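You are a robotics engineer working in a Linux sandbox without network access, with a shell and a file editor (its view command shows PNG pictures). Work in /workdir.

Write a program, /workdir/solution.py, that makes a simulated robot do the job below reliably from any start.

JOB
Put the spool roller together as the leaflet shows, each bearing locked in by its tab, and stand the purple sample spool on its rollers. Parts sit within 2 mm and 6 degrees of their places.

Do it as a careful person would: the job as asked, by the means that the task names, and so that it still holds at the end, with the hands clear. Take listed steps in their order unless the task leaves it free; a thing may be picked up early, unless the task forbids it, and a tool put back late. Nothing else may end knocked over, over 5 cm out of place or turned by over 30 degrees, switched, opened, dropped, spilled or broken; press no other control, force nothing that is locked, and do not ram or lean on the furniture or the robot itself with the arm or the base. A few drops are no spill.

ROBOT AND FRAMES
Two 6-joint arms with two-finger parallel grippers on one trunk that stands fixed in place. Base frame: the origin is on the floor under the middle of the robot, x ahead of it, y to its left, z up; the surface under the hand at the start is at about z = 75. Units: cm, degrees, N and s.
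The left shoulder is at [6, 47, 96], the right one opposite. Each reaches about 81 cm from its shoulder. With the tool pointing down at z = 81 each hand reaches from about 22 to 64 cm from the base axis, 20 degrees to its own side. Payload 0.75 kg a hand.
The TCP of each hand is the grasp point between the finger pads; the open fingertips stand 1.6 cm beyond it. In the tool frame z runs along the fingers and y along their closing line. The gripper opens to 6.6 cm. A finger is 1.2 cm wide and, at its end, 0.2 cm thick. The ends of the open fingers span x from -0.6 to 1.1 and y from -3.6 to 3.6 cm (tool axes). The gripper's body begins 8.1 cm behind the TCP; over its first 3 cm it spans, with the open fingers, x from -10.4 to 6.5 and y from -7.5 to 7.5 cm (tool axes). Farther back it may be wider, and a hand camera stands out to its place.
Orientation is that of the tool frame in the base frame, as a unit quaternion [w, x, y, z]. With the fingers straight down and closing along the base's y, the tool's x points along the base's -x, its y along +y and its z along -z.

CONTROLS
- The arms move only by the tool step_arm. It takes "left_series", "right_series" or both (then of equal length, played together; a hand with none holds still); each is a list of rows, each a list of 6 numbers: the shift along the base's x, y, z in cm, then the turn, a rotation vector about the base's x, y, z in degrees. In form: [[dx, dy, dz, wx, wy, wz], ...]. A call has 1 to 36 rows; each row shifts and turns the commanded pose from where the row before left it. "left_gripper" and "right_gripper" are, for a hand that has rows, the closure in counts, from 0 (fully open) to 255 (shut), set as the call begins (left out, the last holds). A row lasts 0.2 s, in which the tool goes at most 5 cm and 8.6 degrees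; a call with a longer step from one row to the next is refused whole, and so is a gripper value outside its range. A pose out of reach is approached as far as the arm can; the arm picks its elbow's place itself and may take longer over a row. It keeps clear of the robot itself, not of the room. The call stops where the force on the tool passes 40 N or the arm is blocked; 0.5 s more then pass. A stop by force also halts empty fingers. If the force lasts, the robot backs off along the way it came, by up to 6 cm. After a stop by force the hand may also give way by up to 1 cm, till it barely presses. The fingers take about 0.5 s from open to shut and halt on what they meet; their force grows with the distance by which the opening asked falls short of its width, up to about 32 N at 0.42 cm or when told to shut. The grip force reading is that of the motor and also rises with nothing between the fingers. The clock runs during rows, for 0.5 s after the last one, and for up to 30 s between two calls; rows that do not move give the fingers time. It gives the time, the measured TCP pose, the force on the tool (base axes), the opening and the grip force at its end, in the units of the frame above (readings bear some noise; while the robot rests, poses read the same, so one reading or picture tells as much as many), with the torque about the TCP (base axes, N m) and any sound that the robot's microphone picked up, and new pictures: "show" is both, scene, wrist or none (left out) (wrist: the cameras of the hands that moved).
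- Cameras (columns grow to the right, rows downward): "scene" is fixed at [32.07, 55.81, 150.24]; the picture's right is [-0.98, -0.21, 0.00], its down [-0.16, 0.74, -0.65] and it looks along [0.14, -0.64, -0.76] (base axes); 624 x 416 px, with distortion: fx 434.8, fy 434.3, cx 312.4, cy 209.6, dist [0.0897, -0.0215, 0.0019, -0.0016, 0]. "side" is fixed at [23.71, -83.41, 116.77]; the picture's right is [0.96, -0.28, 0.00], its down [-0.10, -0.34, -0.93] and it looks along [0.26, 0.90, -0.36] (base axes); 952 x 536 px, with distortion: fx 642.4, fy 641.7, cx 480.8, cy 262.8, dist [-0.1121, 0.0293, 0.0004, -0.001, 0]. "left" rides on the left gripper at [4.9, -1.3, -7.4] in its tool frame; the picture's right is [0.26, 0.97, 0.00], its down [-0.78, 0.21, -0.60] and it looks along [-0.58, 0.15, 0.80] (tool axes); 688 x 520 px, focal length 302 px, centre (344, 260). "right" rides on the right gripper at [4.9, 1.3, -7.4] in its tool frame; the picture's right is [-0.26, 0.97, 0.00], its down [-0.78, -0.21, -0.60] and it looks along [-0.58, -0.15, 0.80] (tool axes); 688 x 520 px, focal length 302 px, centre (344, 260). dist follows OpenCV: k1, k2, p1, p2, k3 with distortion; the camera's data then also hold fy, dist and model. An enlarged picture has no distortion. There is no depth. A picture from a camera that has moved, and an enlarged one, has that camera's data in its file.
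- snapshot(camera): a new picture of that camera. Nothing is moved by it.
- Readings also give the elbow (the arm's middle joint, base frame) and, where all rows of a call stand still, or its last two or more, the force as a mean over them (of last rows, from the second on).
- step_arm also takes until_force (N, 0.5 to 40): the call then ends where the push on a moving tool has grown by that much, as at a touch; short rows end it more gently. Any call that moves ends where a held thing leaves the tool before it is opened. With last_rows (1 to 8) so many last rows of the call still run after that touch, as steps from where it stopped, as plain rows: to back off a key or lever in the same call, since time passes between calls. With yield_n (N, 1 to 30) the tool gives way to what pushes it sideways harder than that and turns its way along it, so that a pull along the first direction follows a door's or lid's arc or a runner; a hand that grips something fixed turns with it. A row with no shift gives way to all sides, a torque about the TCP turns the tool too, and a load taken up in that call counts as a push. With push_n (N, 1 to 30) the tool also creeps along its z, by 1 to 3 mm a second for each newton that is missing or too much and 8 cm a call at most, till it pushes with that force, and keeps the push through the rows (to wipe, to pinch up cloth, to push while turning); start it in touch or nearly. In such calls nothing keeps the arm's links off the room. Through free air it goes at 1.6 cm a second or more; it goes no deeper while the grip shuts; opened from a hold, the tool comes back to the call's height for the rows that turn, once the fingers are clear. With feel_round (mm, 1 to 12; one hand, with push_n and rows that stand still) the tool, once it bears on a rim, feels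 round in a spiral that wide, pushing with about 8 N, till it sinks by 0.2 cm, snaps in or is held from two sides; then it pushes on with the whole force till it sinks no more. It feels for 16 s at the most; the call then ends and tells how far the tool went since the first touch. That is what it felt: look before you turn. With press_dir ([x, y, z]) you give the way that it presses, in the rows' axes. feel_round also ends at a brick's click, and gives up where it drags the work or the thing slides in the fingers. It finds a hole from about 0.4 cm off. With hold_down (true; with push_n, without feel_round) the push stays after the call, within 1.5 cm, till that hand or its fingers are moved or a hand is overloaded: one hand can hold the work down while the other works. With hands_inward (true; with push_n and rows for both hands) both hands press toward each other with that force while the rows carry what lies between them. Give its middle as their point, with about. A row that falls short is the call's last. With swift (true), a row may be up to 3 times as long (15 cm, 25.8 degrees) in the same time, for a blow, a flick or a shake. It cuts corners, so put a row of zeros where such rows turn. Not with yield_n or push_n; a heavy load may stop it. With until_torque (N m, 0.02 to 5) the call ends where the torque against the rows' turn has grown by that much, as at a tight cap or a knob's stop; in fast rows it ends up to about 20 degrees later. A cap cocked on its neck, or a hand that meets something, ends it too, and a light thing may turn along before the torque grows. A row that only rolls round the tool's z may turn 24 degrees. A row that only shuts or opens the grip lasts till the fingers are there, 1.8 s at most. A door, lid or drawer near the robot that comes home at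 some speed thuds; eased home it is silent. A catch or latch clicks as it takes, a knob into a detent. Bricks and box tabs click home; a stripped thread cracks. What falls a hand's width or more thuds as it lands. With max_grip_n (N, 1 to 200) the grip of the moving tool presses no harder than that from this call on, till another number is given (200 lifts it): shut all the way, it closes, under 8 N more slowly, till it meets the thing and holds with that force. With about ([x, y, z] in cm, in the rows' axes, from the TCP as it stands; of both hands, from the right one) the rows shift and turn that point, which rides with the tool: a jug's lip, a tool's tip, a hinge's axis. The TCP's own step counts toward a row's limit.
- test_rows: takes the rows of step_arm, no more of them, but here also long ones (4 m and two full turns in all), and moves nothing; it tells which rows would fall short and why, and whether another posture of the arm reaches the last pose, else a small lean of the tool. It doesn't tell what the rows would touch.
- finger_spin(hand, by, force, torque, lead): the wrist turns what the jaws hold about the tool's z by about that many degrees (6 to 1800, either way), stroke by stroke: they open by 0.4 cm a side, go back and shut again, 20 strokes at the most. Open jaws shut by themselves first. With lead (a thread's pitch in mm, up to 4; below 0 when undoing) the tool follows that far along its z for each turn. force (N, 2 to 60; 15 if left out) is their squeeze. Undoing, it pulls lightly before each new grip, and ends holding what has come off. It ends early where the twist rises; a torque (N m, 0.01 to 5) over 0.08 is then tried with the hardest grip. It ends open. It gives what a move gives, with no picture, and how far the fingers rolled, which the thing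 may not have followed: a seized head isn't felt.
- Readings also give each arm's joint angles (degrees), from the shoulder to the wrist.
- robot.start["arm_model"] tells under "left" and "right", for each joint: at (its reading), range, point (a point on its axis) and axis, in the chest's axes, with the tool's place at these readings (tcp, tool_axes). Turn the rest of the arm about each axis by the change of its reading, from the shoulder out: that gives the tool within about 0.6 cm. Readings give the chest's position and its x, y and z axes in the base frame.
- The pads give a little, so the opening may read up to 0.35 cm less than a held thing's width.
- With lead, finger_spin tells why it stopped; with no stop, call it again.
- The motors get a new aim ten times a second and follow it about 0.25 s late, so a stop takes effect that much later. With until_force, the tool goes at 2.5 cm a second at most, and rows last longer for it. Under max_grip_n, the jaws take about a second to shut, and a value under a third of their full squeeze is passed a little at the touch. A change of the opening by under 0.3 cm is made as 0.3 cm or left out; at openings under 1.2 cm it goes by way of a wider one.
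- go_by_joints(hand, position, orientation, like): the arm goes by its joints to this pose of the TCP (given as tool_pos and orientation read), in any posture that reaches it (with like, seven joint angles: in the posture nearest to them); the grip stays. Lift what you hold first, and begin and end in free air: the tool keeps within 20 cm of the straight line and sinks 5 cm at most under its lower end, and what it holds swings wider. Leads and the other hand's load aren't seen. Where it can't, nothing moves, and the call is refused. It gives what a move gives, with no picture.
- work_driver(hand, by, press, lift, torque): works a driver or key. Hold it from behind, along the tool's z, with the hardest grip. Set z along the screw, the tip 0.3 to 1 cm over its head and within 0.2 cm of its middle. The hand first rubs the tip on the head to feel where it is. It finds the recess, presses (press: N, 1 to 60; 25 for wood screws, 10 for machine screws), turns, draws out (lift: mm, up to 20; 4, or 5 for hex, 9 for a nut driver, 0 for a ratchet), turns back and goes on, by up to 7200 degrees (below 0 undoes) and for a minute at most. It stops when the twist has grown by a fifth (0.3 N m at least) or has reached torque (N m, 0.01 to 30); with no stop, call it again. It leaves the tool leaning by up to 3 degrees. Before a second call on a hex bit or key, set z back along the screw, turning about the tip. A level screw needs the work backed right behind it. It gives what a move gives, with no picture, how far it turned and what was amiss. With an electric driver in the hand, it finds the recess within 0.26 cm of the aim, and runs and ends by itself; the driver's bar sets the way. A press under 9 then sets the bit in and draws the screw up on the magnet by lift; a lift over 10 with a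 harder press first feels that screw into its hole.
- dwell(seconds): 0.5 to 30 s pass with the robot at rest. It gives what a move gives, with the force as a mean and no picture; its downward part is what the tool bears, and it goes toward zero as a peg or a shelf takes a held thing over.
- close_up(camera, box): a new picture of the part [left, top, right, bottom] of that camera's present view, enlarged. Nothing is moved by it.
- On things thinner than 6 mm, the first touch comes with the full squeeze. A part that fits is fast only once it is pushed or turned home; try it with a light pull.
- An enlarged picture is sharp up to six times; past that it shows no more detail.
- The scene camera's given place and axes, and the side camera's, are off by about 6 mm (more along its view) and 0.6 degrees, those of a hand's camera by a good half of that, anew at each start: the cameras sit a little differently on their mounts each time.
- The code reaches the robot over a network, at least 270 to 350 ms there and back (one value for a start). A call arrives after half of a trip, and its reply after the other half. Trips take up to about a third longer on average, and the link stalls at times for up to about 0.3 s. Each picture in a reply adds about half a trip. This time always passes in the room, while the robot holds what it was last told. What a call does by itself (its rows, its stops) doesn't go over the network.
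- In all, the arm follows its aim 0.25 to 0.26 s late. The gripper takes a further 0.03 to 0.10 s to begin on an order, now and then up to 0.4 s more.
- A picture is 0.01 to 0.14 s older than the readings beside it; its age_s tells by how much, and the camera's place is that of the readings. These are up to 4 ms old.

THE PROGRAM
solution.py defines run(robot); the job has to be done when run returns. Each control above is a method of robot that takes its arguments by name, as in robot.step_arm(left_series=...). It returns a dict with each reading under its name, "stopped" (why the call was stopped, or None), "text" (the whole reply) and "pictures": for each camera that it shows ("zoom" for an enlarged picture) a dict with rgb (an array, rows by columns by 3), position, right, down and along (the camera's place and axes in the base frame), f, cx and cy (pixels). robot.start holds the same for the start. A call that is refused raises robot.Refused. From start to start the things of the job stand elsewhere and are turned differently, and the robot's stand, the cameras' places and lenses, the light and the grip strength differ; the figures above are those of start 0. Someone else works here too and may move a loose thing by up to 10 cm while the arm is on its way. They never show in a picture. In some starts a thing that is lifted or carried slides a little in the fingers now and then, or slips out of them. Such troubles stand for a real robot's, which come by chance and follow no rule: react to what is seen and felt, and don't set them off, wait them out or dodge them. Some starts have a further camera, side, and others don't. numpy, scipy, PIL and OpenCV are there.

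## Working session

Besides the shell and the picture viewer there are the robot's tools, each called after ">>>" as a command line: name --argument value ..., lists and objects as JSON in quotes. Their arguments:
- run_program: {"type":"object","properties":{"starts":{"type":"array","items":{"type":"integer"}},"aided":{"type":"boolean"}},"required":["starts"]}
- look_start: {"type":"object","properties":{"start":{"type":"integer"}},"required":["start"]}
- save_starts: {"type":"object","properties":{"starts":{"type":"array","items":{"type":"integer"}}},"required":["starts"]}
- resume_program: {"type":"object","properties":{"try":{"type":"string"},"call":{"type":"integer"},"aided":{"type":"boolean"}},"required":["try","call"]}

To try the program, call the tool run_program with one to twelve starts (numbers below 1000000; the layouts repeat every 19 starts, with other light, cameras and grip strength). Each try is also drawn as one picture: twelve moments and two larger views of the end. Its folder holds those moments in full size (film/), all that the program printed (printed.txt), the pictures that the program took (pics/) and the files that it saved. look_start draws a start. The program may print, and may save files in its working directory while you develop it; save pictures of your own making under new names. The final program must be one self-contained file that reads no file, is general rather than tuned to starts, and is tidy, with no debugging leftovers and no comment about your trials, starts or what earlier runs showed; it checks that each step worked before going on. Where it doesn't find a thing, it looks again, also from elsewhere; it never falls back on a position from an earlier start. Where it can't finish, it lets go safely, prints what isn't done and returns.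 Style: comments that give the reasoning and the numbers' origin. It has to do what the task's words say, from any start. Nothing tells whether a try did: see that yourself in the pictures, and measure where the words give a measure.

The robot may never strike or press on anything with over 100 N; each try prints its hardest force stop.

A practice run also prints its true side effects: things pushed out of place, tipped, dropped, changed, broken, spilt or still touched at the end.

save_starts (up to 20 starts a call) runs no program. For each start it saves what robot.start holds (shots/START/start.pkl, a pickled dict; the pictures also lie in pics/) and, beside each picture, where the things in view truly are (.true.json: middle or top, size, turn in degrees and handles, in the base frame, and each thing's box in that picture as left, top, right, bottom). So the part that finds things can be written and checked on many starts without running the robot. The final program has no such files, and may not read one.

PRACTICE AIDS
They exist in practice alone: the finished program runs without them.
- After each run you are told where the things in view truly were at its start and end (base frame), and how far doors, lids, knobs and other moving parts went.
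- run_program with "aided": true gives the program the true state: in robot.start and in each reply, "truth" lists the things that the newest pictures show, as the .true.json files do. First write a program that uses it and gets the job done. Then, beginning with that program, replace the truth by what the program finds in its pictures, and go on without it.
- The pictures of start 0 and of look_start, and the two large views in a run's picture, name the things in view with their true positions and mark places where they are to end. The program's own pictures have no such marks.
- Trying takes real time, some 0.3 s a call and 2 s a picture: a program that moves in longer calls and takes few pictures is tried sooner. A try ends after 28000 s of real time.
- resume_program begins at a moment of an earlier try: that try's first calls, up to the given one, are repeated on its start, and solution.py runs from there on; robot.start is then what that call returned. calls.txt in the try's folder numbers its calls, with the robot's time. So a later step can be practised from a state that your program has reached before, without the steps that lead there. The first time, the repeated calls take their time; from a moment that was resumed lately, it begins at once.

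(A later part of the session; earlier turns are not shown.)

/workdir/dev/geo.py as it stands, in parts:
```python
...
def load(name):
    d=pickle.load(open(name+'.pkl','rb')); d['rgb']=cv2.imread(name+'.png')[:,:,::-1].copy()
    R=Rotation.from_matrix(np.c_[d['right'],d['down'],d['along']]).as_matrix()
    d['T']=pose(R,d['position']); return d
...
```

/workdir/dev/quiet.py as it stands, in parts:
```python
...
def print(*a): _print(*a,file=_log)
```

```bash
cd /workdir/dev; cat src/40_vision.py src/50_kinds.py src/60_calib.py
```

```text
LOOSE = spread([0.5, 0.5, 0.4, 6, 6, 6])


def camera_pose(raw):
    return pose(rotvec(np.array([raw['right'], raw['down'], raw['along']], float).T), raw['position'])


class Picture:
    """A hand camera's picture, with the camera's true pose and the fingers in front of it."""

    def __init__(self, raw, camera, fingers):
        self.rgb, self.f, self.centre = raw['rgb'], raw['f'], np.array([raw['cx'], raw['cy']])
        self.camera, self.fingers = camera, fingers
        self.size = np.array(self.rgb.shape[1::-1])
        # The root evens out the contrast of edges on dark and on bright things.
        self.image = np.sqrt(self.rgb.astype(np.float32) + 4)

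    def project(self, points):
        p = carry(inv(self.camera), points)
        return p[..., :2] / np.maximum(p[..., 2:], 0.1) * self.f + self.centre

    def rays(self, pixels):
        flat = (np.asarray(pixels) - self.centre) / self.f
        return np.concatenate([flat, np.ones(flat.shape[:-1] + (1,))], -1) @ self.camera[:3, :3].T

    def on_level(self, pixels, z):
        rays = self.rays(pixels)
        return self.camera[:3, 3] + rays * (z - self.camera[2, 3]) / np.minimum(rays[..., 2:], -1e-3)

    def scale(self, point):
        """Pixels a centimetre at that place."""
        return self.f / max(1.0, (point - self.camera[:3, 3]) @ self.camera[:3, 2])

    def hidden(self, points, others):
        hidden = np.zeros(len(points), bool)
        for shape, T in others:
            back = inv(T)
            hidden |= shape.hides(carry(back, self.camera[:3, 3]), carry(back, points))
        return hidden

    def outline(self, shape, T, others=(), most=2000):
        """The edge points in view, their pixels and the edges' normals in the picture."""
        points, tangents, outward = (a[::1 + len(a) // most] for a in shape.edges(carry(inv(T), self.camera[:3, 3])))
        outside, ahead, points = (carry(T, p) for p in (points + 0.03 * outward, points + 1e-3 * tangents, points))
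        pixels = self.project(points)
        along = self.project(ahead) - pixels
        # An edge that points at the camera has no direction to speak of.
        seen = np.linalg.norm(along, axis=1) > 0.25e-3 * self.scale(carry(T, shape.centre))
        seen &= (pixels > 3).all(1) & (pixels < self.size - 4).all(1)
        seen[seen] = ~self.hidden(outside[seen], [(shape, T), *others])
        return points[seen], pixels[seen], unit(along[seen])[:, ::-1] * [-1, 1]

    def steps(self, pixels, normals, reach):
        """Places and strengths of the colour steps along each normal, within reach pixels."""
        offsets = np.arange(-reach, reach + 1.0)
        lines = pixels[:, None] + offsets[:, None] * normals[:, None] - 0.5
        along = (normals[:, ::-1] * [1, -1])[:, None]
        profile = sum(cv2.remap(self.image, (lines + k * along).astype(np.float32), None, cv2.INTER_LINEAR,
                                borderMode=cv2.BORDER_REPLICATE) for k in (-1.7, 0, 1.7)) / 3
        slope = np.linalg.norm(gaussian_filter1d(profile, 1.0, axis=1, order=1, mode='nearest'), axis=2)
        left, middle, right = slope[:, :-2], slope[:, 1:-1], slope[:, 2:]
        exact = 0.5 * (left - right) / np.minimum(left - 2 * middle + right, -1e-6)
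        peak = (middle > left) & (middle >= right) & (middle > 0.07)
        return offsets[1:-1] + np.clip(exact, -0.5, 0.5), np.minimum(middle, 0.8) * peak

    def fit(self, shape, T, cov, others=(), reach=10.0):
        """Lay the shape's edges on the picture's, with T and cov as what is known beforehand.

        Gives the pose, what the picture tells of it (an information matrix) and the share of
        the edge points that lie on an edge.
        """
        known, prior = T, np.linalg.inv(cov)
        info, share = np.zeros((6, 6)), 0.0
        for width in np.geomspace(reach, 1.2, 2 + round(2.5 * math.log(reach))):
            points, pixels, normals = self.outline(shape, T, others)
            if len(points) < 12:
                return T, np.zeros((6, 6)), 0.0
            p = carry(inv(self.camera), points)
            pull = np.c_[normals, -(normals * p[:, :2]).sum(1) / p[:, 2]] * self.f / p[:, 2:]
            pull = pull @ self.camera[:3, :3].T
            J = np.c_[pull, np.cross(points - T[:3, 3], pull) * RAD]
            places, strengths = self.steps(pixels, normals, int(2.5 * width) + 3)
            off, step, rows = apart(T, known), np.zeros(6), np.arange(len(J))
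            for _ in range(5):
                weights = strengths * np.exp(-0.5 * ((places - (J @ step)[:, None]) / width) ** 2)
                best = weights.argmax(1)
                weight, place = weights[rows, best] / width ** 2, places[rows, best]
                info = J.T @ (J * weight[:, None])
                step = np.linalg.solve(info + prior, J.T @ (weight * place) - prior @ off)
            T = nudge(T, step)
            share = np.mean((np.abs(place - J @ step) < 1.5) & (strengths[rows, best] > 0.1))
        return T, info, share

    @functools.lru_cache(8)
    def maps(self, kind, shrink):
        """How well the picture shows an edge in each of eight directions, and the kind's colour."""
        small = cv2.resize(self.image, None, fx=shrink, fy=shrink, interpolation=cv2.INTER_AREA)
        dx, dy = (cv2.Sobel(small, cv2.CV_32F, a, 1 - a) / 8 for a in (1, 0))
        maps = []
        for turn in np.arange(8) * np.pi / 8:
            across = np.linalg.norm(dx * math.cos(turn) + dy * math.sin(turn), axis=2)
            along = np.linalg.norm(dx * math.sin(turn) - dy * math.cos(turn), axis=2)
            edge = np.clip((across - 1.2 * along) / 0.35, 0, 1)
            maps.append(cv2.blur(cv2.dilate(edge, np.ones((3, 3))), (3, 3)) - 0.5 * cv2.blur(edge, (15, 15)))
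        maps.append(cv2.resize(self.colour(kind), small.shape[1::-1], interpolation=cv2.INTER_AREA))
        return np.array(maps, np.float32)

    @functools.lru_cache(8)
    def colour(self, kind):
        """Where the picture has the colour of this kind of part, from 0 to 1."""
        smooth = cv2.blur(self.rgb, (3, 3))
        hue, saturation, value = cv2.split(cv2.cvtColor(smooth, cv2.COLOR_RGB2HSV_FULL).astype(np.float32))
        if kind.colour == 'black':
            return np.float32(value < 0.55 * np.percentile(value, 85))
        if kind.colour == 'white':
            # The bench and the trays are yellowish, whatever the camera's colour cast.
            blue, bright = (smooth[..., 2] + 12.0) / (smooth[..., 1] + 12.0), value > 0.5 * np.percentile(value, 85)
            return np.float32(np.clip((blue - np.median(blue[bright])) / 0.05, 0, 1) * bright * (saturation < 90))
        low, high = kind.colour
        return np.float32(((hue * 360 / 256 - low) % 360 < high - low) & (saturation > 110) & (value > 20))

    def spots(self, kind, T, others=()):
        """The pixels at which a part at T must show its colour."""
        points = carry(T, kind.spots)
        pixels = self.project(points[~self.hidden(points, [*others] + [(kind.shape, T)] * kind.painted)])
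        return pixels[((pixels > 0) & (pixels < self.size - 1)).all(1)]

    def coloured(self, kind, T, others=()):
        x, y = self.spots(kind, T, others).astype(int).T
        return self.colour(kind)[y, x].mean() if len(x) > 2 else 0.0

    def search(self, kind, poses, reach, others=()):
        """These poses with scores, each shifted by up to reach cm to where edges and colour agree."""
        shape = kind.shape
        scale = self.scale(carry(poses[0], shape.centre))
        shrink = min(1.0, 1.25 ** round(math.log(kind.detail / scale, 1.25)))
        maps = self.maps(kind, shrink)
        r = math.ceil(reach * scale * shrink)
        limit = np.array(maps.shape[:0:-1]) - 1
        windows = np.lib.stride_tricks.sliding_window_view(np.pad(maps, ((0, 0), (r, r), (r, r))),
                                                           (2 * r + 1, 2 * r + 1), axis=(1, 2))
        found = []
        for T in poses:
            _, pixels, normals = self.outline(shape, T, others, 250)
            spots = self.spots(kind, T, others)
            if len(pixels) < 25:
                continue
            ways = np.round(np.arctan2(normals[:, 1], normals[:, 0]) / (np.pi / 8)).astype(int) % 8
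            (x, y), (u, v) = (np.clip(p * shrink, 0, limit).astype(int).T for p in (pixels, spots))
            score = windows[ways, y, x].sum(0) / (len(x) + 8) + 0.5 * windows[8, v, u].sum(0) / (len(u) + 1)
            shift = (np.array(np.unravel_index(score.argmax(), score.shape)[::-1]) - r) / shrink
            middle = carry(T, shape.centre)
            found.append((score.max(), shifted(T, self.on_level(self.project(middle) + shift, middle[2]) - middle)))
        return sorted(found, key=lambda f: -f[0])

    def candidates(self, kind, floor):
        """Likely places of such a part on the floor: where its colour gathers."""
        height = floor + kind.height / 2
        scale = self.scale(self.on_level(self.centre, height))
        amount = cv2.GaussianBlur(self.colour(kind), (0, 0), min(25.0, 0.25 * kind.shape.radius * scale))
        places = []
        for _ in range(40):
            y, x = np.unravel_index(amount.argmax(), amount.shape)
            if amount[y, x] < kind.least_colour:
                break
            place = self.on_level(np.array([x, y]), height)
            cv2.circle(amount, (int(x), int(y)), max(3, int(0.9 * kind.shape.radius * self.scale(place))), 0, -1)
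            places.append(place)
        return places

    def in_view(self, shape, T, others):
        """The share of the shape's outline that is in the picture and not hidden by others."""
        points, _, outward = shape.edges(carry(inv(T), self.camera[:3, 3]))
        points = carry(T, (points + 0.03 * outward)[::3])
        points = points[~self.hidden(points, [(shape, T)])]
        pixels = self.project(points)
        return np.mean((pixels > 3).all(1) & (pixels < self.size - 4).all(1) & ~self.hidden(points, others))

    def best_fit(self, shape, starts, cov, others):
        """The best fit from several poses. The size of a thing tells its distance only to about 1 %."""
        fits = []
        for T in starts:
            width = np.clip(0.3 * self.scale(carry(T, shape.centre)), 4, 14)
            fits.append(self.fit(shape, T, cov, others, reach=width))
        T, info, share = max(fits, key=lambda fit: fit[2])
        sight = np.r_[carry(T, shape.centre) - self.camera[:3, 3], 0, 0, 0]
        return T, blurred(info, spread([0.01] * 3 + [0.1] * 3) + np.outer(sight, sight) * 0.01 ** 2), share

    def match(self, kind, poses, reach, others, tries=4):
        """Search round these poses and fit the best few."""
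        found = [T for _, T in self.search(kind, poses, reach, self.fingers)[:tries]]
        return self.best_fit(kind.shape, found or poses[:1], LOOSE, others)


class Kind:
    """A kind of part: its shape, its colour and the ways in which it can rest on a floor."""

    def __init__(self, name, shape, rests, colour, detail, spots=None, least_colour=0.3):
        self.name, self.shape, self.colour, self.detail = name, shape, colour, detail
        self.least_colour, self.height = least_colour, shape.high[2] - shape.low[2]
        # The colour shows at spots on the surface or, if the part is all of that colour, throughout.
        self.painted = spots is not None
        grid = np.random.default_rng(0).uniform(shape.low, shape.high, (1000, 3))
        self.spots = spots if self.painted else grid[shape.distance(grid) < -0.05][:60]
        self.rests = []
        for turn, period in rests:
            points = carry(pose(turn), shape.skin)
            self.rests.append((pose(turn, -np.r_[(rot(turn) @ shape.centre)[:2], points[:, 2].min()]), period))

    def settled(self, T, floor):
        """The pose nearest to T in which the part rests on that floor."""
        up = T[:3, :3] @ min((rest[2, :3] for rest, _ in self.rests), key=lambda up: angle(up, T[2, :3]))
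        T = about(carry(T, self.shape.centre), unit(np.cross(up, UP)) * angle(up, UP)) @ T
        return shifted(T, UP * (floor - carry(T, self.shape.points)[:, 2].min()))

    def poses(self, place, step=12):
        return [pose((0, 0, yaw), place) @ rest for rest, period in self.rests for yaw in np.arange(0, period, step)]


FRAME = Kind('frame', frame_shape(), [((0, 0, 0), 360), ((90, 0, 0), 360), ((-90, 0, 0), 360)], (4, 32), 7)
ROLLER = Kind('roller', roller_shape(), [((0, 0, 0), 180)], 'white', 9)
BEARING = Kind('bearing', bearing_shape(), [((0, 0, 0), 180), ((90, 0, 0), 1)], (-25, 12), 18,
               np.vstack([lift('y', polygon(0, 0.76, 16), y) for y in (-0.36, 0.36)]), 0.05)
TAB = Kind('tab', tab_shape(), [((0, 0, 0), 180), ((79.3, 0, 0), 360), ((180, 0, 0), 180)], (205, 245), 12)
GUIDE = Kind('guide', guide_shape(), [((0, 0, 0), 180), ((0, 90, 0), 360), ((84, 0, 0), 360)], (100, 155), 12)
SPOOL = Kind('spool', spool_shape(), [((0, 0, 0), 180), ((90, 0, 0), 1)], (255, 305), 5,
             np.vstack([lift('y', polygon(0, 5.75, 24), y) for y in (-1.4, 0, 1.4)]))
BASE = Kind('base', base_shape(), [((0, 0, 0), 360)], 'black', 6)
FRAME_HOLDER = holder_shape(5.25, 0.6, 0.3, 0.8)
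TRAY, TRAY_Y = tray_shape(), 13.02
PAD_X = 0.35
SURE = 0.7
PARTS = {FRAME: 2, SPOOL: 1, BASE: 1, TAB: 4, GUIDE: 1, ROLLER: 2, BEARING: 4}
# What is fixed on a tray: (shape, x, y), from the holder of its frame, with y toward the tray's middle.
FIXTURES = [(FRAME_HOLDER, 0, 0), (TRAY, 0, TRAY_Y), (rails_shape(0.85, 1.25, 3.5, 0.25), 6.2, 9.02)]
FIXTURES += [(holder_shape(0.8, 0.37, 0.3, 0.35), x, 6.02) for x in (0, -5)]
FIXTURES += [(holder_shape(1.53, 0.18, 0.3, 0.8), x, 10.82) for x in (0, -5.5)]
GUIDE_HOLDER = (holder_shape(0.57, 0.68, 0.28, 0.67), 0, 21.02)
SPOOL_RAILS = (rails_shape(2.35, 2.85, 3.0, 0.5), 0, 21.82)


class Thing:
    """A part at pose T. Once it is built in, seat is its pose on the base."""

    def __init__(self, kind, T):
        self.kind, self.shape, self.T, self.seat = kind, kind.shape, T, None

    @property
    def centre(self):
        return carry(self.T, self.shape.centre)


ERROR_SIGMAS = np.array([1.5, 1, 1, 2.5, 2.5, 2, 0.6, 0.6, 1.0, 0.4, 0.4, 0.4, 0.25, 0.25, 0.3, 0.4, 0.4, 0.4])


def swing(axes, points, place):
    """The nudges, as columns, that a degree about each of these axes gives to a thing at place."""
    return np.vstack([np.cross(axes, place - points).T * RAD, np.transpose(axes)])


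class Calibration:
    """Finds both arms' errors from many views of things that stand still (least squares)."""

    def __init__(self, arms):
        self.arms = arms
        self.marks, self.views = [], []

    def add_mark(self, T):
        """A thing whose height and tilt are known, as it rests on a floor."""
        self.marks.append([T, T])
        return len(self.marks) - 1

    def add_view(self, arm, mark, camera, T, info, slack):
        """Note a fit; mark None stands for the arm's own fingers, which belong at its tool."""
        back = np.kron(np.eye(2), camera[:3, :3])
        self.views.append((arm, arm.q.copy(), mark, inv(camera) @ T, back.T @ blurred(info, slack) @ back))

    def solve(self):
        """Gives each view's misfit, in deviations."""
        sigmas = np.r_[ERROR_SIGMAS, ERROR_SIGMAS, [9, 9, 0.03, 0.4, 0.4, 20] * len(self.marks)]
        for _ in range(4):
            off = np.concatenate([arm.errors for arm in self.arms] + [apart(*mark) for mark in self.marks])
            A, b, misfits = np.diag(sigmas ** -2.0), -off / sigmas ** 2, []
            for arm, q, mark, seen, info in self.views:
                tool, axes, points = arm.links(q + arm.errors[:6])
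                tool = arm.foot @ tool
                camera = tool @ arm.mount
                T, J = camera @ seen, np.zeros((6, len(sigmas)))
                mine = J[:, 18 * self.arms.index(arm):]
                mine[:3, 12:15] = tool[:3, :3]
                mine[:, 15:18] = swing(tool[:3, :3].T, camera[:3, 3], T[:3, 3])
                if mark is not None:
                    mine[:, :6] = swing(axes, points, T[:3, 3])
                    mine[:3, 6:9] = np.eye(3)
                    mine[:, 9:12] = swing(np.eye(3), arm.shoulder, T[:3, 3])
                    J[:, 36 + 6 * mark:42 + 6 * mark] = -np.eye(6)
                miss = apart(T, tool if mark is None else self.marks[mark][0])
                turn = np.kron(np.eye(2), camera[:3, :3])
                weight = turn @ info @ turn.T
                misfits.append(math.sqrt(max(0, miss @ weight @ miss) / 6))
                weight = weight / (1 + (misfits[-1] / 2) ** 2)
                A += J.T @ weight @ J
                b -= J.T @ weight @ miss
            step = np.linalg.solve(A, b)
            for i, arm in enumerate(self.arms):
                arm.set_errors(arm.errors + step[18 * i:18 * i + 18])
            for mark, move in zip(self.marks, step[36:].reshape(-1, 6)):
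                mark[0] = nudge(mark[0], move)
        return np.array(misfits)
```

```bash
cd /workdir/dev; cat src/70_cell.py; cat build.sh dbg.py quiet.py dev.py e13.py
```

```text
class Failed(Exception):
    """A step did not work."""


def back_off(T, by):
    return T @ pose(at=(0, 0, -by))


def sight(azimuth, tilt):
    """The way from a thing to a camera that stands at that azimuth, tilt degrees off the vertical."""
    return rot((0, 0, azimuth)) @ rot((0, tilt, 0)) @ UP


class Bench:
    """Both arms and what is known of the things on the bench: moving, looking and finding."""

    def __init__(self, robot):
        self.robot = robot
        self.arms = self.left, self.right = Arm(robot, 'left'), Arm(robot, 'right')
        self.things, self.trays, self.fixtures = [], [], []

    def all(self, kind):
        return [thing for thing in self.things if thing.kind is kind]

    def other(self, arm):
        return self.right if arm is self.left else self.left

    def bodies(self, *without):
        skip = [*without] + [arm.held for arm in self.arms]
        return [(t.shape, t.T) for t in self.things if t not in skip] + self.fixtures

    def floor(self, point):
        """The height of what lies under a point: a tray, or else the bench."""
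        inside = [np.abs(carry(inv(tray), point)[:2] - (0, TRAY_Y)) < (10, 16.5) for tray in self.trays]
        return TRAY_FLOOR if not self.trays or np.all(inside, axis=1).any() else TABLE

    def travel(self, arm, goal, speed=3.0, **options):
        """Go up, across by the joints and down to goal, no higher than clearance needs."""
        other = self.other(arm)
        if norm(other.tool[:2, 3] - goal[:2, 3]) < 28 and not options.pop('together', False):
            self.park(other)
        start, others = arm.tool, self.bodies() + [(STAND, np.eye(4))] + other.body(other.tool, other.gap)
        gap, ways = max(arm.gap, options.get('gap', 0)), []
        for height in min(start[2, 3], goal[2, 3]) + np.array([0, 2, 4, 7, 10, 14, 19, 25]):
            high_start, high_goal = (shifted(T, UP * max(0, height - T[2, 3])) for T in (start, goal))
            a, b = arm.joints_for(high_start), arm.joints_for(high_goal)
            n = math.ceil(max(np.abs(b - a).max() / 8, norm(high_goal[:3, 3] - high_start[:3, 3]) / 2, 1))
            path = arm.line(high_start) if high_start[2, 3] > start[2, 3] else []
            path += [a + (b - a) * (i + 1) / n for i in range(n)]
            path += arm.line(goal, high_goal) if high_goal[2, 3] > goal[2, 3] else []
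            short = 0.0
            for T in map(arm.tool_at, path):
                # The arm trails its aim by a good centimetre at speed; near the ends it is slow.
                wanted = min(1.5, 0.3 * norm(T[:3, 3] - start[:3, 3]), 0.3 * norm(T[:3, 3] - goal[:3, 3]))
                short += wanted - clearance(arm.body(T, gap), others, wanted) if wanted > 0.1 else 0
            ways.append((short, path))
            if short < 0.01:
                break
        arm.follow(min(ways, key=lambda way: way[0])[1], speed=speed, rest=3, **options)
        if np.abs(arm.aim - arm.q - arm.droop(arm.q)).max() > 3:
            arm.take_aim()
            arm.move(goal)

    def park(self, arm):
        goal = pose(DOWN, (27, 36 * arm.side, 103))
        if norm(arm.tool[:3, 3] - goal[:3, 3]) > 3:
            self.travel(arm, goal, 4.0, together=True)

    def view(self, arm, target, way, distance):
        """Bring the camera to about that way from target, which then shows just past the fingertips.

        Gives False if the arm can't.
        """
        eye = arm.mount[:3, 3]
        line = unit(np.array([PAD_X, 0, 6.0]) - eye)
        poses = []
        for yaw, pitch, roll in itertools.product(range(-180, 180, 20), range(-30, 51, 10), (-25, 0, 25)):
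            R = rot((0, 0, yaw)) @ rot((0, -pitch, 0)) @ rot((roll, 0, 0)) @ DOWN
            T = pose(R, target - R @ (eye + line * distance))
            off = angle(-R @ line, way)
            if off < 35 and T[2, 3] > TABLE + 10:
                poses.append((off + 0.1 * abs(roll) + 0.04 * np.abs(arm.joints_for(T) - arm.q).max(), T))
        others = self.bodies() + [(STAND, np.eye(4))]
        for _, T in sorted(poses, key=lambda p: p[0]):
            if arm.room(T) > 2 and clearance(arm.body(T, OPEN), others, 3) >= 3:
                self.travel(arm, T, 4.0, **({} if arm.held else {'gap': OPEN}))
                return True
        return False

    def blockers(self, arm, picture, *without):
        """What may hide a thing from this arm's camera."""
        load = [(arm.held.shape, arm.tool @ arm.hold)] if arm.held and arm.held not in without else []
        other = self.other(arm)
        return picture.fingers + load + self.bodies(*without) + other.body(other.tool, other.gap)

    def rested(self, kind, T, info):
        """A pose seen, made exact by the floor that the part rests on, unless it leans on something."""
        level = kind.settled(T, self.floor(carry(T, kind.shape.centre)))
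        fused, misfit = fuse(level, spread([2, 2, 0.07, 1, 1, 20]), T, info)
        return fused if misfit < 4 else T

    def look(self, arm, thing, reach=0.0, picture=None):
        """Find a loose thing again within reach of where it was, from where the arm is."""
        picture = picture or arm.picture(thing.centre, thing.shape.radius + 0.5 + reach)
        others = self.blockers(arm, picture, thing)
        if picture.in_view(thing.shape, thing.T, others) < 0.35:
            return False
        turned = [about(thing.centre, (0, 0, yaw)) @ thing.T for yaw in ((-10, 0, 10) if reach else (0,))]
        T, info, share = picture.match(thing.kind, turned, max(reach, 0.2), others, 2)
        if share > SURE:
            thing.T = self.rested(thing.kind, T, info)
        return share > SURE

    def recognise(self, arm, kind, poses, reach):
        """Take an enlarged picture of a likely place, and note the part if it is there."""
        picture = arm.picture(carry(poses[0], kind.shape.centre), kind.shape.radius + reach)
        others = self.blockers(arm, picture)
        T, info, share = picture.match(kind, poses, reach, others)
        if kind is BASE and share > 0.6:
            # Only the square hole tells the base's two ends apart.
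            T, info, share = picture.best_fit(kind.shape, [T @ pose((0, 0, a)) for a in (0, 90, 180, 270)], LOOSE, others)
        if share < SURE or picture.in_view(kind.shape, T, others) < 0.65:
            return None
        if picture.coloured(kind, T, others) < (0.25 if kind.painted else 0.7):
            return None
        T = self.rested(kind, T, info) if self.trays else T
        if clearance([(kind.shape, shifted(T, 0.2 * UP))], [(t.shape, t.T) for t in self.things], 0.1) < -0.25:
            return None
        self.things.append(Thing(kind, T))
        return self.things[-1]

    def scan(self, arm, target, kinds, radius=13):
        """Look for the missing parts of these kinds in a picture round target."""
        picture = arm.picture(target, radius)
        front = min([tray[0, 3] for tray in self.trays] or [25]) - 12

        def wanted(place):
            # The floor of the room, in front of the bench, is reddish too.
            return front < place[0] < 72 and not picture.hidden(place[None], self.blockers(arm, picture))[0]

        for kind in kinds:
            if len(self.all(kind)) >= PARTS[kind]:
                continue
            for place in picture.candidates(kind, self.floor(target)):
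                if len(self.all(kind)) >= PARTS[kind] or not wanted(place):
                    continue
                place[2] = self.floor(place)
                others = self.blockers(arm, picture)
                T, _, share = picture.match(kind, kind.poses(place), 0.6 * kind.shape.radius + 0.4, others)
                if share > 0.55 and picture.coloured(kind, T, others) > (0.1 if kind.painted else 0.5):
                    place = np.r_[carry(T, kind.shape.centre)[:2], place[2]]
                    self.recognise(arm, kind, [T] + kind.poses(place), 0.3 * kind.shape.radius + 0.5)

    def missing(self, kinds=PARTS):
        return [kind for kind in kinds if len(self.all(kind)) < PARTS[kind]]

    def hunt(self, kinds, targets, radius=13, distance=30, rounds=4):
        """Look at these places, from a new side in each round, till no part of these kinds is missing."""
        for turn, target in itertools.product(range(rounds), targets):
            if not self.missing(kinds):
                break
            for arm in sorted(self.arms, key=lambda arm: (bool(arm.held), norm(target - arm.shoulder))):
                home = math.atan2(*(arm.shoulder - target)[1::-1]) / RAD
                way = sight(home + arm.side * (10, 170, 80, -70)[turn % 4], (25, 15, 25, 20)[turn % 4])
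                if self.view(arm, target, way, distance):
                    self.scan(arm, target, kinds, radius)
                    break
        return not self.missing(kinds)

    def find_again(self, thing):
        """Hunt for a thing that is not where it was: there first, then in wider and wider rings."""
        self.things.remove(thing)
        middle, known = np.r_[thing.centre[:2], TABLE + 1], list(self.things)
        for radius, count in ((0, 1), (9, 4), (20, 8)):
            targets = [middle + np.r_[p, 0] for p in polygon(0, radius, count)]
            if self.hunt([thing.kind], targets, rounds=2):
                found, = (t for t in self.things if t not in known)
                thing.T = found.T
                self.things[self.things.index(found)] = thing
                return
        raise Failed(f'a {thing.kind.name} is not to be found')

    def calibrate(self):
        """Find the two frames, and from many views of them what each arm's readings are off by."""
        targets = [np.array([x, y, TABLE + 3.0]) for x, y in ((42, 14), (42, -18), (50, 0), (34, 0), (42, 28), (42, -32))]
        if not self.hunt([FRAME], targets, radius=22, distance=40):
            raise Failed('the two side frames are not to be found')
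        frames = sorted(self.all(FRAME), key=lambda frame: -frame.centre[1])
        calibration, marks = Calibration(self.arms), {}
        # Eight views with the hand turned and tilted in all ways fix an arm's errors; a view of
        # the other arm's frame then puts both arms into the same world.
        own = ((0, 30, 24), (50, 20, 19), (100, 40, 26), (75, 5, 22), (30, 50, 24), (-20, 10, 30), (-70, 25, 22), (-120, 10, 20))
        for arm, frame, views in ((self.left, frames[0], own), (self.right, frames[1], own),
                                  (self.right, frames[0], ((0, 35, 36), (-30, 40, 40))),
                                  (self.left, frames[1], ((0, 35, 36), (-30, 40, 40)))):
            good = 0
            for turn, tilt, distance in views * 2:
                if good == len(views):
                    break
                home = math.atan2(*(arm.shoulder - frame.centre)[1::-1]) / RAD
                if not self.view(arm, frame.centre, sight(home - arm.side * turn, tilt), distance):
                    continue
                reach = 3.5 if good < 2 else 1.2
                picture = arm.picture(frame.centre, 5.3 + reach)
                others = picture.fingers + [(FRAME_HOLDER, frame.T)] * (good >= 2)
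                turned = [about(frame.centre, (0, 0, yaw)) @ frame.T for yaw in (-10, -5, 0, 5, 10)]
                T, _, share = picture.match(FRAME, turned, reach, picture.fingers, 3)
                T, info, share = picture.fit(FRAME.shape, T, spread([1, 1, 1, 4, 4, 4]),
                                             picture.fingers + [(FRAME_HOLDER, T)], 5)
                if share < SURE:
                    before = frame.centre
                    self.find_again(frame)
                    if norm(frame.centre - before) > (4 if good < 2 else 1):
                        marks.pop(frame, None)
                    continue
                if frame not in marks:
                    marks[frame] = calibration.add_mark(FRAME.settled(T, TRAY_FLOOR))
                calibration.add_view(arm, marks[frame], picture.camera, T, info, spread([0.015] * 3 + [0.08] * 3))
                calibration.solve()
                for thing, mark in marks.items():
                    thing.T = calibration.marks[mark][0]
                good += 1
                if views is own and good in (6, 8):
                    self.view_fingers(arm, calibration, 3.0 if good == 6 else OPEN)
            if good < len(views) // 2:
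                raise Failed(f'the {arm.name} camera has too few good views of a frame')
        self.trays = [level(frame.T, TRAY_FLOOR) for frame in frames]
        self.lay_fixtures()

    def lay_fixtures(self):
        self.fixtures = [(shape, tray @ pose(at=(x * side, y, 0))) for tray, side in zip(self.trays, (1, -1))
                         for shape, x, y in FIXTURES + [GUIDE_HOLDER if side > 0 else SPOOL_RAILS]]

    def view_fingers(self, arm, calibration, gap):
        """The fingertips in the picture tell where the camera sits on the hand."""
        if gap < OPEN:
            arm.grip(gap)
        picture = arm.picture(carry(arm.tool, (0.3, 0, 0.6)), max(2.4, 0.375 * gap + 1))
        T, info, share = picture.fit(fingertips_shape(arm.gap), arm.tool, spread([0.15] * 3 + [0.4] * 3), reach=12)
        if share > 0.8:
            calibration.add_view(arm, None, picture.camera, T, info, spread([0.01, 0.01, 0.03, 0.4, 0.4, 0.4]))
            calibration.solve()

    def survey(self):
        """Find all parts: on the trays, and the base between them."""
        between = (self.trays[0][:3, 3] + self.trays[1][:3, 3]) / 2
        for tray in self.trays[::-1]:
            self.hunt(PARTS, [carry(tray, (0, y, 1)) for y in (21, 9)], rounds=1)
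        self.hunt([BASE], [between + (x, y, 1) for x, y in ((6, 0), (14, 0), (6, 7), (6, -7))], 18, 34)
        targets = [carry(tray, (x, y, 1)) for tray in self.trays[::-1] for x, y in ((0, 10), (0, 22))]
        if not self.hunt(PARTS, targets):
            self.hunt(PARTS, [t + (x, 0, 0) for t in targets + [between] for x in (-9, 9)], rounds=2)
        if self.missing():
            raise Failed('not to be found: ' + ', '.join(kind.name for kind in self.missing()))


#!/bin/sh
# usage: build.sh [dev tail files]
cd /workdir/dev; cat src/*.py > lib.py; cat lib.py "$@" > ../solution.py
import pickle, time
np.set_printoptions(precision=2, suppress=True, linewidth=170)
def draw(pic,items,others=(),im=None,col=(0,255,0)):
    if im is None: im=np.uint8((pic.rgb[:,:,::-1]/255.)**.75*255).copy()
    for shape,T in items:
        P,u,n=pic.outline(shape,T,others)
        for p,m in zip(u-0.5,n):
            t=np.array([m[1],-m[0]])*1.2
            cv2.line(im,tuple(np.int32((p-t)*16)),tuple(np.int32((p+t)*16)),col,1,cv2.LINE_AA,4)
    return im
_log=open('log.txt','a',buffering=1)
_print=print
def print(*a): _print(*a,file=_log)
# ---- dev helpers
import traceback
class Proxy:
    def __init__(s,robot): s.r=robot; s.start=robot.start; s.Refused=robot.Refused; s.n=0; s.t=0
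    def __getattr__(s,k):
        f=getattr(s.r,k)
        def g(**a):
            s.n+=1; r=f(**a); s.t=r.get('t',s.t); return r
        return g
KINDS={k.name:k for k in PARTS}
NP=[0]; LAST={}
def keep(name,pic,items=(),others=(),raw=False):
    NP[0]+=1; n=f'p{NP[0]:03d}_{name}'
    cv2.imwrite(n+'.jpg',draw(pic,items,others),[1,88])
    if raw: cv2.imwrite(n+'.png',pic.rgb[:,:,::-1]); pickle.dump(dict(f=pic.f,cx=pic.centre[0],cy=pic.centre[1],camera=pic.camera,fingers=[T for _,T in pic.fingers],T=[T for _,T in items]),open(n+'.pkl','wb'))
    return n
def checkpoint(b,name):
    ix=lambda t: b.things.index(t) if t in b.things else None
    pickle.dump(dict(n=b.robot.n,arms=[dict(errors=a.errors,aim=a.aim,sag=a.sag,drawn=a.drawn_mount,held=ix(a.held),hold=getattr(a,'hold',None),q=a.q) for a in b.arms],
        things=[(t.kind.name,t.T,t.seat) for t in b.things],trays=b.trays),open(f'cp_{name}.pkl','wb'))
    print('CHECKPOINT',name,'call',b.robot.n,'t %.0f cpu %.0f'%(b.robot.t,time.process_time()))
def restore(cls,robot,path):
    d=pickle.load(open(path,'rb')); robot.n=d['n']
    pics={a:dict(right=(1,0,0),down=(0,1,0),along=(0,0,1),position=(0,0,0)) for a in('left','right')}
    robot.start=dict(robot.start,pictures=pics); b=cls(robot)
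    b.things=[Thing(KINDS[k],T) for k,T,c in d['things']]; b.trays=d['trays']; b.lay_fixtures()
    for t,x in zip(b.things,d['things']): t.seat=x[2]
    for a,s in zip(b.arms,d['arms']):
        a.drawn_mount=s['drawn']; a.set_errors(s['errors']); a.aim=s['aim']; a.sag=s['sag']; a.hold=s['hold']; a.held=None if s['held'] is None else b.things[s['held']]; a.q=s['q']
    return b
def wrap(cls,name,after):
    f=getattr(cls,name)
    def g(self,*a,**k):
        r=f(self,*a,**k); after(self,r,*a,**k); return r
    setattr(cls,name,g)
def _bf(pic,r,shape,starts,cov,others): LAST.update(pic=pic,shape=shape,T=r[0],share=r[2],others=others)
wrap(Picture,'best_fit',_bf)
def last(name,raw=False):
    L=LAST; return 'share %.2f view %.2f '%(L['share'],L['pic'].in_view(L['shape'],L['T'],L['others']))+keep(name,L['pic'],[(L['shape'],L['T'])],L['others'],raw)
wrap(Bench,'recognise',lambda b,r,arm,kind,*a: print('recognise',arm.name,kind.name,'YES' if r else 'no',carry(LAST['T'],kind.shape.centre),'col %.2f'%LAST['pic'].coloured(kind,LAST['T'],LAST['others']),last('rec_'+kind.name+('_y' if r else '_n'))))
wrap(Bench,'scan',lambda b,r,arm,target,*a: print('scan',arm.name,target,'t %.0f cpu %.0f'%(b.robot.t,time.process_time()),[k.name for k in b.missing()]))
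wrap(Calibration,'solve',lambda c,r: print('cal',c.views[-1][0].name,c.views[-1][2],'mis %.1f max %.1f'%(r[-1],r.max())))
wrap(Bench,'view',lambda b,r,arm,target,way,d: r or print('no view',arm.name,target,way,d))
def run(robot):
    b=Bench(Proxy(robot))
    try:
        for a in b.arms: a.take_aim()
        for a in b.arms: b.park(a)
        b.calibrate(); print([a.errors for a in b.arms]); checkpoint(b,'cal'); b.survey()
    except Exception: print(traceback.format_exc())
    for a in b.arms: b.park(a)
    checkpoint(b,'survey')
    for t in b.things: print('thing',t.kind.name,t.centre,t.T[2,:3],round(heading(t.T)))
```

```bash
cd /workdir; ls runs/016_start1 | head -30; cat runs/016_start1/log.txt | head -120
```

```text
calls.txt
cp_cal.pkl
cp_survey.pkl
film
film.png
log.txt
p001_rec_frame_n.jpg
p002_rec_frame_n.jpg
p003_rec_frame_y.jpg
p004_rec_frame_n.jpg
p005_rec_frame_y.jpg
p006_rec_spool_y.jpg
p007_rec_base_n.jpg
p008_rec_tab_y.jpg
p009_rec_tab_y.jpg
p010_rec_roller_n.jpg
p011_rec_roller_n.jpg
p012_rec_roller_n.jpg
p013_rec_bearing_n.jpg
p014_rec_bearing_n.jpg
p015_rec_bearing_n.jpg
p016_rec_bearing_n.jpg
p017_rec_bearing_n.jpg
p018_rec_bearing_n.jpg
p019_rec_bearing_n.jpg
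p020_rec_bearing_n.jpg
p021_rec_bearing_n.jpg
p022_rec_bearing_n.jpg
p023_rec_bearing_n.jpg
p024_rec_bearing_n.jpg
recognise left frame no [27.89 -6.72 76.99] col 0.95 share 0.55 view 0.96 p001_rec_frame_n
recognise left frame no [ 48.86 -12.98  78.25] col 1.00 share 0.81 view 0.53 p002_rec_frame_n
recognise left frame YES [44.67 20.54 78.1 ] col 0.95 share 0.93 view 1.00 p003_rec_frame_y
recognise left frame no [28.09 -6.97 76.57] col 0.97 share 0.58 view 0.94 p004_rec_frame_n
scan left [42. 14. 78.] t 13 cpu 5 ['frame', 'spool', 'base', 'tab', 'guide', 'roller', 'bearing']
recognise right frame YES [46.03 -8.32 78.74] col 0.98 share 0.95 view 1.00 p005_rec_frame_y
scan right [ 42. -18.  78.] t 24 cpu 7 ['spool', 'base', 'tab', 'guide', 'roller', 'bearing']
cal left 0 mis 0.0 max 0.0
cal left 0 mis 0.1 max 0.1
cal left 0 mis 0.1 max 0.2
cal left 0 mis 0.2 max 0.4
cal left 0 mis 0.3 max 0.5
cal left 0 mis 0.4 max 0.5
cal left None mis 0.8 max 0.8
cal left 0 mis 0.9 max 1.1
cal left 0 mis 0.4 max 1.2
cal left None mis 0.5 max 1.2
cal right 1 mis 0.0 max 1.2
cal right 1 mis 0.1 max 1.2
cal right 1 mis 0.1 max 1.2
cal right 1 mis 0.4 max 1.2
cal right 1 mis 0.2 max 1.2
cal right 1 mis 0.3 max 1.2
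cal right None mis 1.0 max 1.2
cal right 1 mis 0.3 max 1.2
cal right 1 mis 0.9 max 1.4
cal right None mis 1.0 max 1.2
cal right 0 mis 0.1 max 1.2
cal right 0 mis 0.4 max 1.2
cal left 1 mis 0.5 max 1.2
cal left 1 mis 0.7 max 1.2
[array([ 0.29,  0.27,  0.02, -1.74,  2.17, -2.32,  0.02, -0.24, -0.06,  0.2 , -0.3 , -0.02, -0.07,  0.13, -0.06,  0.13, -0.  , -0.05]), array([ 0.38,  0.06, -0.08, -0.79,  1.19,  1.98, -0.01,  0.24,  0.06, -0.02,  0.19,  0.03,  0.2 ,  0.12,  0.19,  0.43, -0.09, -0.26])]
CHECKPOINT cal call 62 t 154 cpu 12
recognise right spool YES [ 47.45 -30.47  81.95] col 0.45 share 0.95 view 1.00 p006_rec_spool_y
recognise right base no [53.21 -8.45 75.28] col 0.00 share 0.78 view 0.21 p007_rec_base_n
recognise right tab YES [ 48.26 -23.87  75.9 ] col 0.98 share 0.87 view 0.89 p008_rec_tab_y
recognise right tab YES [ 41.13 -19.76  76.94] col 0.72 share 0.92 view 0.74 p009_rec_tab_y
recognise right roller no [ 52.68 -17.23  76.58] col 0.82 share 0.91 view 0.48 p010_rec_roller_n
recognise right roller no [ 48.11 -15.79  76.89] col 0.60 share 0.50 view 0.53 p011_rec_roller_n
recognise right roller no [ 52.6  -17.27  76.67] col 0.89 share 0.91 view 0.48 p012_rec_roller_n
recognise right bearing no [ 56.69 -48.55  75.61] col 1.00 share 0.41 view 1.00 p013_rec_bearing_n
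recognise right bearing no [ 56.38 -44.84  76.04] col 1.00 share 0.46 view 1.00 p014_rec_bearing_n
recognise right bearing no [ 56.37 -48.19  76.05] col 1.00 share 0.48 view 1.00 p015_rec_bearing_n
recognise right bearing no [ 42.79 -44.77  76.37] col 0.56 share 0.38 view 1.00 p016_rec_bearing_n
recognise right bearing no [ 56.11 -48.18  76.11] col 1.00 share 0.44 view 1.00 p017_rec_bearing_n
recognise right bearing no [ 56.06 -44.74  76.35] col 1.00 share 0.44 view 1.00 p018_rec_bearing_n
recognise right bearing no [ 54.84 -49.02  76.09] col 0.45 share 0.46 view 1.00 p019_rec_bearing_n
recognise right bearing no [ 56.16 -44.78  76.23] col 1.00 share 0.42 view 1.00 p020_rec_bearing_n
recognise right bearing no [ 42.56 -44.96  76.36] col 0.75 share 0.43 view 1.00 p021_rec_bearing_n
recognise right bearing no [ 44.41 -44.65  76.27] col 0.75 share 0.44 view 1.00 p022_rec_bearing_n
recognise right bearing no [ 46.33 -44.93  76.04] col 0.71 share 0.42 view 1.00 p023_rec_bearing_n
recognise right bearing no [ 49.86 -44.58  75.94] col 0.10 share 0.72 view 1.00 p024_rec_bearing_n
recognise right bearing no [ 54.87 -45.72  75.77] col 0.55 share 0.35 view 1.00 p025_rec_bearing_n
recognise right bearing no [ 55.89 -44.66  76.5 ] col 1.00 share 0.44 view 1.00 p026_rec_bearing_n
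recognise right bearing no [ 56.11 -47.83  76.31] col 0.62 share 0.46 view 1.00 p027_rec_bearing_n
recognise right bearing no [ 56.23 -47.8   76.2 ] col 0.56 share 0.50 view 1.00 p028_rec_bearing_n
recognise right bearing no [ 55.97 -44.72  76.42] col 1.00 share 0.39 view 1.00 p029_rec_bearing_n
recognise right bearing no [ 56.05 -44.75  76.33] col 1.00 share 0.41 view 1.00 p030_rec_bearing_n
recognise right bearing YES [ 41.36 -14.8   76.  ] col 1.00 share 0.79 view 0.76 p031_rec_bearing_y
recognise right bearing YES [ 45.4  -16.28  75.88] col 1.00 share 0.92 view 0.71 p032_rec_bearing_y
recognise right bearing no [ 55.96 -47.67  76.43] col 0.56 share 0.43 view 1.00 p033_rec_bearing_n
recognise right bearing no [ 55.18 -45.08  76.35] col 0.65 share 0.41 view 1.00 p034_rec_bearing_n
recognise right bearing no [ 54.07 -48.34  76.35] col 0.62 share 0.49 view 1.00 p035_rec_bearing_n
scan right [ 47.26 -29.67  76.4 ] t 158 cpu 24 ['base', 'tab', 'guide', 'roller', 'bearing']
recognise right base no [ 72.1  -22.21  75.98] col 0.93 share 0.70 view 0.42 p036_rec_base_n
recognise right base no [53.92  6.45 76.12] col 0.50 share 0.96 view 0.47 p037_rec_base_n
recognise right base no [ 69.11 -22.02  75.15] col 0.90 share 0.70 view 0.44 p038_rec_base_n
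recognise right roller no [57.74  7.85 76.34] col 0.98 share 0.49 view 0.83 p039_rec_roller_n
recognise right roller YES [ 52.64 -17.27  76.62] col 0.97 share 0.95 view 0.97 p040_rec_roller_y
recognise right roller no [57.7   7.81 76.32] col 0.93 share 0.53 view 0.79 p041_rec_roller_n
recognise right bearing no [48.26 -8.72 76.5 ] col 0.00 share 0.00 view 0.01 p042_rec_bearing_n
scan right [ 46.41 -17.7   76.4 ] t 197 cpu 29 ['base', 'tab', 'guide', 'roller', 'bearing']
recognise left tab YES [39.54 32.35 76.88] col 0.86 share 0.92 view 0.71 p043_rec_tab_y
recognise left tab YES [45.04 32.23 77.  ] col 0.91 share 0.92 view 0.73 p044_rec_tab_y
recognise left guide YES [45.49 42.52 77.37] col 1.00 share 0.92 view 0.82 p045_rec_guide_y
recognise left bearing YES [39.9  27.52 76.33] col 1.00 share 0.80 view 0.87 p046_rec_bearing_y
recognise left bearing no [59.04 56.61 76.32] col 0.30 share 0.57 view 1.00 p047_rec_bearing_n
recognise left bearing YES [45.09 27.28 76.11] col 1.00 share 0.89 view 0.78 p048_rec_bearing_y
scan left [45.26 42.45 76.4 ] t 210 cpu 35 ['base', 'roller']
recognise left base no [52.83  6.57 75.65] col 0.00 share 1.00 view 0.19 p049_rec_base_n
recognise left roller no [63.14 40.21 76.05] col 0.89 share 0.50 view 0.56 p050_rec_roller_n
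recognise left roller YES [51.11 30.31 76.71] col 0.91 share 0.93 view 1.00 p051_rec_roller_y
scan left [44.93 30.46 76.4 ] t 222 cpu 37 ['base']
recognise left base YES [54.6   6.98 75.61] col 1.00 share 0.98 view 1.00 p052_rec_base_y
scan left [51.22  6.37 76.4 ] t 230 cpu 38 []
CHECKPOINT survey call 122 t 240 cpu 38
thing frame [44.7  22.15 77.9 ] [-0. -0.  1.] -2
thing frame [45.82 -9.41 77.9 ] [ 0. -0.  1.] -176
thing spool [ 47.42 -30.47  81.99] [-0. -0.  1.] 4
thing tab [ 48.26 -23.87  75.9 ] [-0.01  0.98  0.2 ] 69
thing tab [ 41.05 -19.88  77.18] [-0.02 -0.    1.  ] 5
thing bearing [ 41.2  -15.1   76.47] [-0.   -0.02  1.  ] 4
thing bearing [ 45.12 -16.62  76.46] [-0. -0.  1.] 7
thing roller [ 52.58 -17.3   76.69] [ 0. -0.  1.] 4
thing tab [39.45 32.43 77.18] [-0.04  0.01  1.  ] -2
thing tab [44.95 32.29 77.18] [ 0.04 -0.    1.  ] 178
thing guide [45.31 42.49 77.68] [-0.01  0.    1.  ] 178
thing bearing [39.85 27.6  76.49] [-0.   -0.02  1.  ] -1
thing bearing [44.89 27.46 76.47] [ 0.   -0.01  1.  ] 179
thing roller [51.12 30.31 76.7 ] [ 0. -0.  1.] -1
thing base [54.58  6.99 75.65] [ 0. -0.  1.] 169
```

```bash
cd /workdir; grep -v "bearing no" runs/016_start4/log.txt | grep -v "^cal"; python3 - <<'E'
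import pickle
t=pickle.load(open('dev/truth.pkl','rb'))
for l in (1,4):
    print(l)
    for x in t[l]: print({k:v for k,v in x.items() if k in('name','middle','top','turn','size')})
print(t[1][0])
E
```

```text
recognise left frame no [26.21 -4.27 76.92] col 0.88 share 0.46 view 1.00 p001_rec_frame_n
recognise left frame no [26.26 -6.95 76.91] col 1.00 share 0.51 view 1.00 p002_rec_frame_n
recognise left frame YES [45.9   6.27 78.72] col 0.97 share 0.93 view 1.00 p003_rec_frame_y
scan left [42. 14. 78.] t 13 cpu 5 ['frame', 'spool', 'base', 'tab', 'guide', 'roller', 'bearing']
recognise right frame no [ 29.75 -28.63  76.43] col 0.89 share 0.46 view 0.34 p004_rec_frame_n
recognise right frame YES [ 48.33 -24.98  77.97] col 1.00 share 0.91 view 1.00 p005_rec_frame_y
scan right [ 42. -18.  78.] t 22 cpu 8 ['spool', 'base', 'tab', 'guide', 'roller', 'bearing']
[array([-0.71, -0.56, -0.17,  1.67,  1.31,  1.74,  0.06,  0.01, -0.16, -0.05,  0.44,  0.05, -0.45,  0.15,  0.62, -0.39, -0.05,  0.08]), array([ 0.06, -0.52,  0.46,  0.65, -0.83,  2.77, -0.06, -0.01, -0.11, -0.07,  0.06,  0.  ,  0.11, -0.15,  0.02, -0.12, -0.32,  0.14])]
CHECKPOINT cal call 62 t 151 cpu 13
recognise right spool YES [ 47.14 -46.02  81.91] col 0.61 share 0.97 view 1.00 p006_rec_spool_y
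recognise right base no [ 71.18 -29.72  75.67] col 0.66 share 0.60 view 0.57 p007_rec_base_n
recognise right tab YES [ 41.6  -38.5   75.67] col 0.91 share 0.94 view 0.91 p008_rec_tab_y
recognise right tab YES [ 46.56 -39.06  75.57] col 1.00 share 0.92 view 0.71 p009_rec_tab_y
recognise right bearing YES [ 49.94 -32.79  76.27] col 1.00 share 0.92 view 0.70 p014_rec_bearing_y
recognise right bearing YES [ 42.99 -29.85  76.14] col 0.92 share 0.78 view 0.81 p019_rec_bearing_y
scan right [ 47.06 -45.16  76.4 ] t 155 cpu 21 ['base', 'tab', 'guide', 'roller', 'bearing']
recognise right roller YES [ 55.95 -32.01  76.76] col 0.99 share 0.88 view 1.00 p021_rec_roller_y
scan right [ 47.67 -33.18  76.4 ] t 180 cpu 26 ['base', 'tab', 'guide', 'roller', 'bearing']
recognise left tab YES [39.83 16.53 77.01] col 1.00 share 0.88 view 0.74 p024_rec_tab_y
recognise left tab no [44.75 17.29 77.8 ] col 0.76 share 0.68 view 0.73 p025_rec_tab_n
recognise left tab no [44.89 17.08 77.73] col 0.91 share 0.70 view 0.58 p026_rec_tab_n
recognise left guide YES [45.   27.01 77.34] col 1.00 share 0.94 view 0.82 p027_rec_guide_y
recognise left roller no [51.62 15.38 76.62] col 0.66 share 0.89 view 0.88 p028_rec_roller_n
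recognise left roller no [51.61 15.38 76.63] col 0.65 share 0.89 view 0.88 p029_rec_roller_n
recognise left bearing YES [40.54 11.73 76.39] col 1.00 share 0.85 view 0.85 p030_rec_bearing_y
scan left [44.78 27.   76.4 ] t 189 cpu 33 ['base', 'tab', 'roller', 'bearing']
recognise left base no [46.73 -2.7  76.51] col 0.71 share 0.56 view 0.34 p032_rec_base_n
recognise left tab YES [45.4  16.83 76.95] col 0.89 share 0.92 view 0.75 p033_rec_tab_y
recognise left roller no [51.65 15.39 76.65] col 0.69 share 0.92 view 0.97 p034_rec_roller_n
recognise left roller no [51.66 15.39 76.65] col 0.69 share 0.92 view 0.96 p035_rec_roller_n
recognise left bearing YES [45.65 11.97 76.26] col 1.00 share 0.87 view 0.82 p036_rec_bearing_y
scan left [45.4  15.02 76.4 ] t 203 cpu 39 ['base', 'roller']
recognise right base YES [45.14 -7.1  75.57] col 0.98 share 0.99 view 0.94 p037_rec_base_y
scan right [52.99 -9.08 76.4 ] t 215 cpu 40 ['roller']
scan right [ 47.62 -34.18  76.4 ] t 220 cpu 41 ['roller']
scan right [ 47.01 -46.16  76.4 ] t 224 cpu 43 ['roller']
recognise left roller YES [51.65 15.36 76.63] col 0.71 share 0.92 view 0.96 p038_rec_roller_y
scan left [45.35 16.02 76.4 ] t 229 cpu 44 []
CHECKPOINT survey call 114 t 238 cpu 44
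thing frame [45.82  6.72 77.9 ] [ 0. -0.  1.] 3
thing frame [ 48.07 -24.88  77.9 ] [-0. -0.  1.] 177
thing spool [ 47.09 -46.01  81.99] [-0. -0.  1.] -3
thing tab [ 41.52 -38.54  75.9 ] [0.02 0.98 0.21] 27
thing tab [ 46.4  -39.11  75.87] [-0.02  0.98  0.19] -138
thing bearing [ 49.8  -32.87  76.48] [-0.  0.  1.] 126
thing bearing [ 42.85 -30.02  76.47] [-0.   -0.01  1.  ] -1
thing roller [ 56.  -32.   76.7] [-0.   -0.01  1.  ] 7
thing tab [39.77 16.62 77.19] [-0.    0.01  1.  ] 3
thing guide [44.81 27.04 77.67] [ 0.02 -0.    1.  ] 3
thing bearing [40.51 11.8  76.49] [-0.  0.  1.] 3
thing tab [45.3  16.87 77.18] [-0.03  0.01  1.  ] 3
thing bearing [45.54 12.05 76.48] [-0. -0.  1.] 3
thing base [45.12 -7.13 75.65] [-0.01 -0.    1.  ] 171
thing roller [51.6  15.37 76.69] [-0. -0.  1.] 3
1
{'name': 'roller base', 'size': [13.0, 13.2, 1.4]}
{'name': 'side frame', 'size': [2.5, 10.4, 5.0]}
{'name': 'roller', 'size': [8.3, 2.6, 2.6]}
{'name': 'small bearing', 'size': [0.7, 2.2, 2.2]}
{'name': 'locking tab', 'size': [1.2, 3.0, 3.6]}
{'name': 'small bearing', 'size': [0.7, 2.2, 2.2]}
{'name': 'locking tab', 'size': [1.2, 3.0, 3.6]}
{'name': 'side frame', 'size': [2.5, 10.4, 5.0]}
{'name': 'roller', 'size': [8.3, 2.6, 2.6]}
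{'name': 'small bearing', 'size': [0.7, 2.2, 2.2]}
{'name': 'locking tab', 'size': [1.2, 3.0, 3.6]}
{'name': 'small bearing', 'size': [0.7, 2.2, 2.2]}
{'name': 'locking tab', 'size': [1.2, 3.0, 3.6]}
{'name': 'filament guide', 'size': [2.0, 1.0, 4.6]}
{'name': 'sample spool', 'size': [5.0, 13.2, 13.2]}
{'name': 'roller tray', 'size': [33.0, 20.0, 1.3]}
4
{'name': 'roller base', 'size': [13.0, 13.2, 1.4]}
{'name': 'side frame', 'size': [2.5, 10.4, 5.0]}
{'name': 'roller', 'size': [8.3, 2.6, 2.6]}
{'name': 'small bearing', 'size': [0.7, 2.2, 2.2]}
{'name': 'locking tab', 'size': [1.2, 3.0, 3.6]}
{'name': 'small bearing', 'size': [0.7, 2.2, 2.2]}
{'name': 'locking tab', 'size': [1.2, 3.0, 3.6]}
{'name': 'side frame', 'size': [2.5, 10.4, 5.0]}
{'name': 'roller', 'size': [8.3, 2.6, 2.6]}
{'name': 'small bearing', 'size': [0.7, 2.2, 2.2]}
{'name': 'locking tab', 'size': [1.2, 3.0, 3.6]}
{'name': 'small bearing', 'size': [0.7, 2.2, 2.2]}
{'name': 'locking tab', 'size': [1.2, 3.0, 3.6]}
{'name': 'filament guide', 'size': [2.0, 1.0, 4.6]}
{'name': 'sample spool', 'size': [5.0, 13.2, 13.2]}
{'name': 'spool tray', 'size': [33.0, 20.0, 1.3]}
{'name': 'roller base', 'centre': [55.2, 6.9, 75.7], 'size': [13.0, 13.2, 1.4], 'yaw': 79.0, 'tilt': 0, 'foot_top_z': [75.0, 76.4], 'box': [139, 171, 263, 294]}
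```

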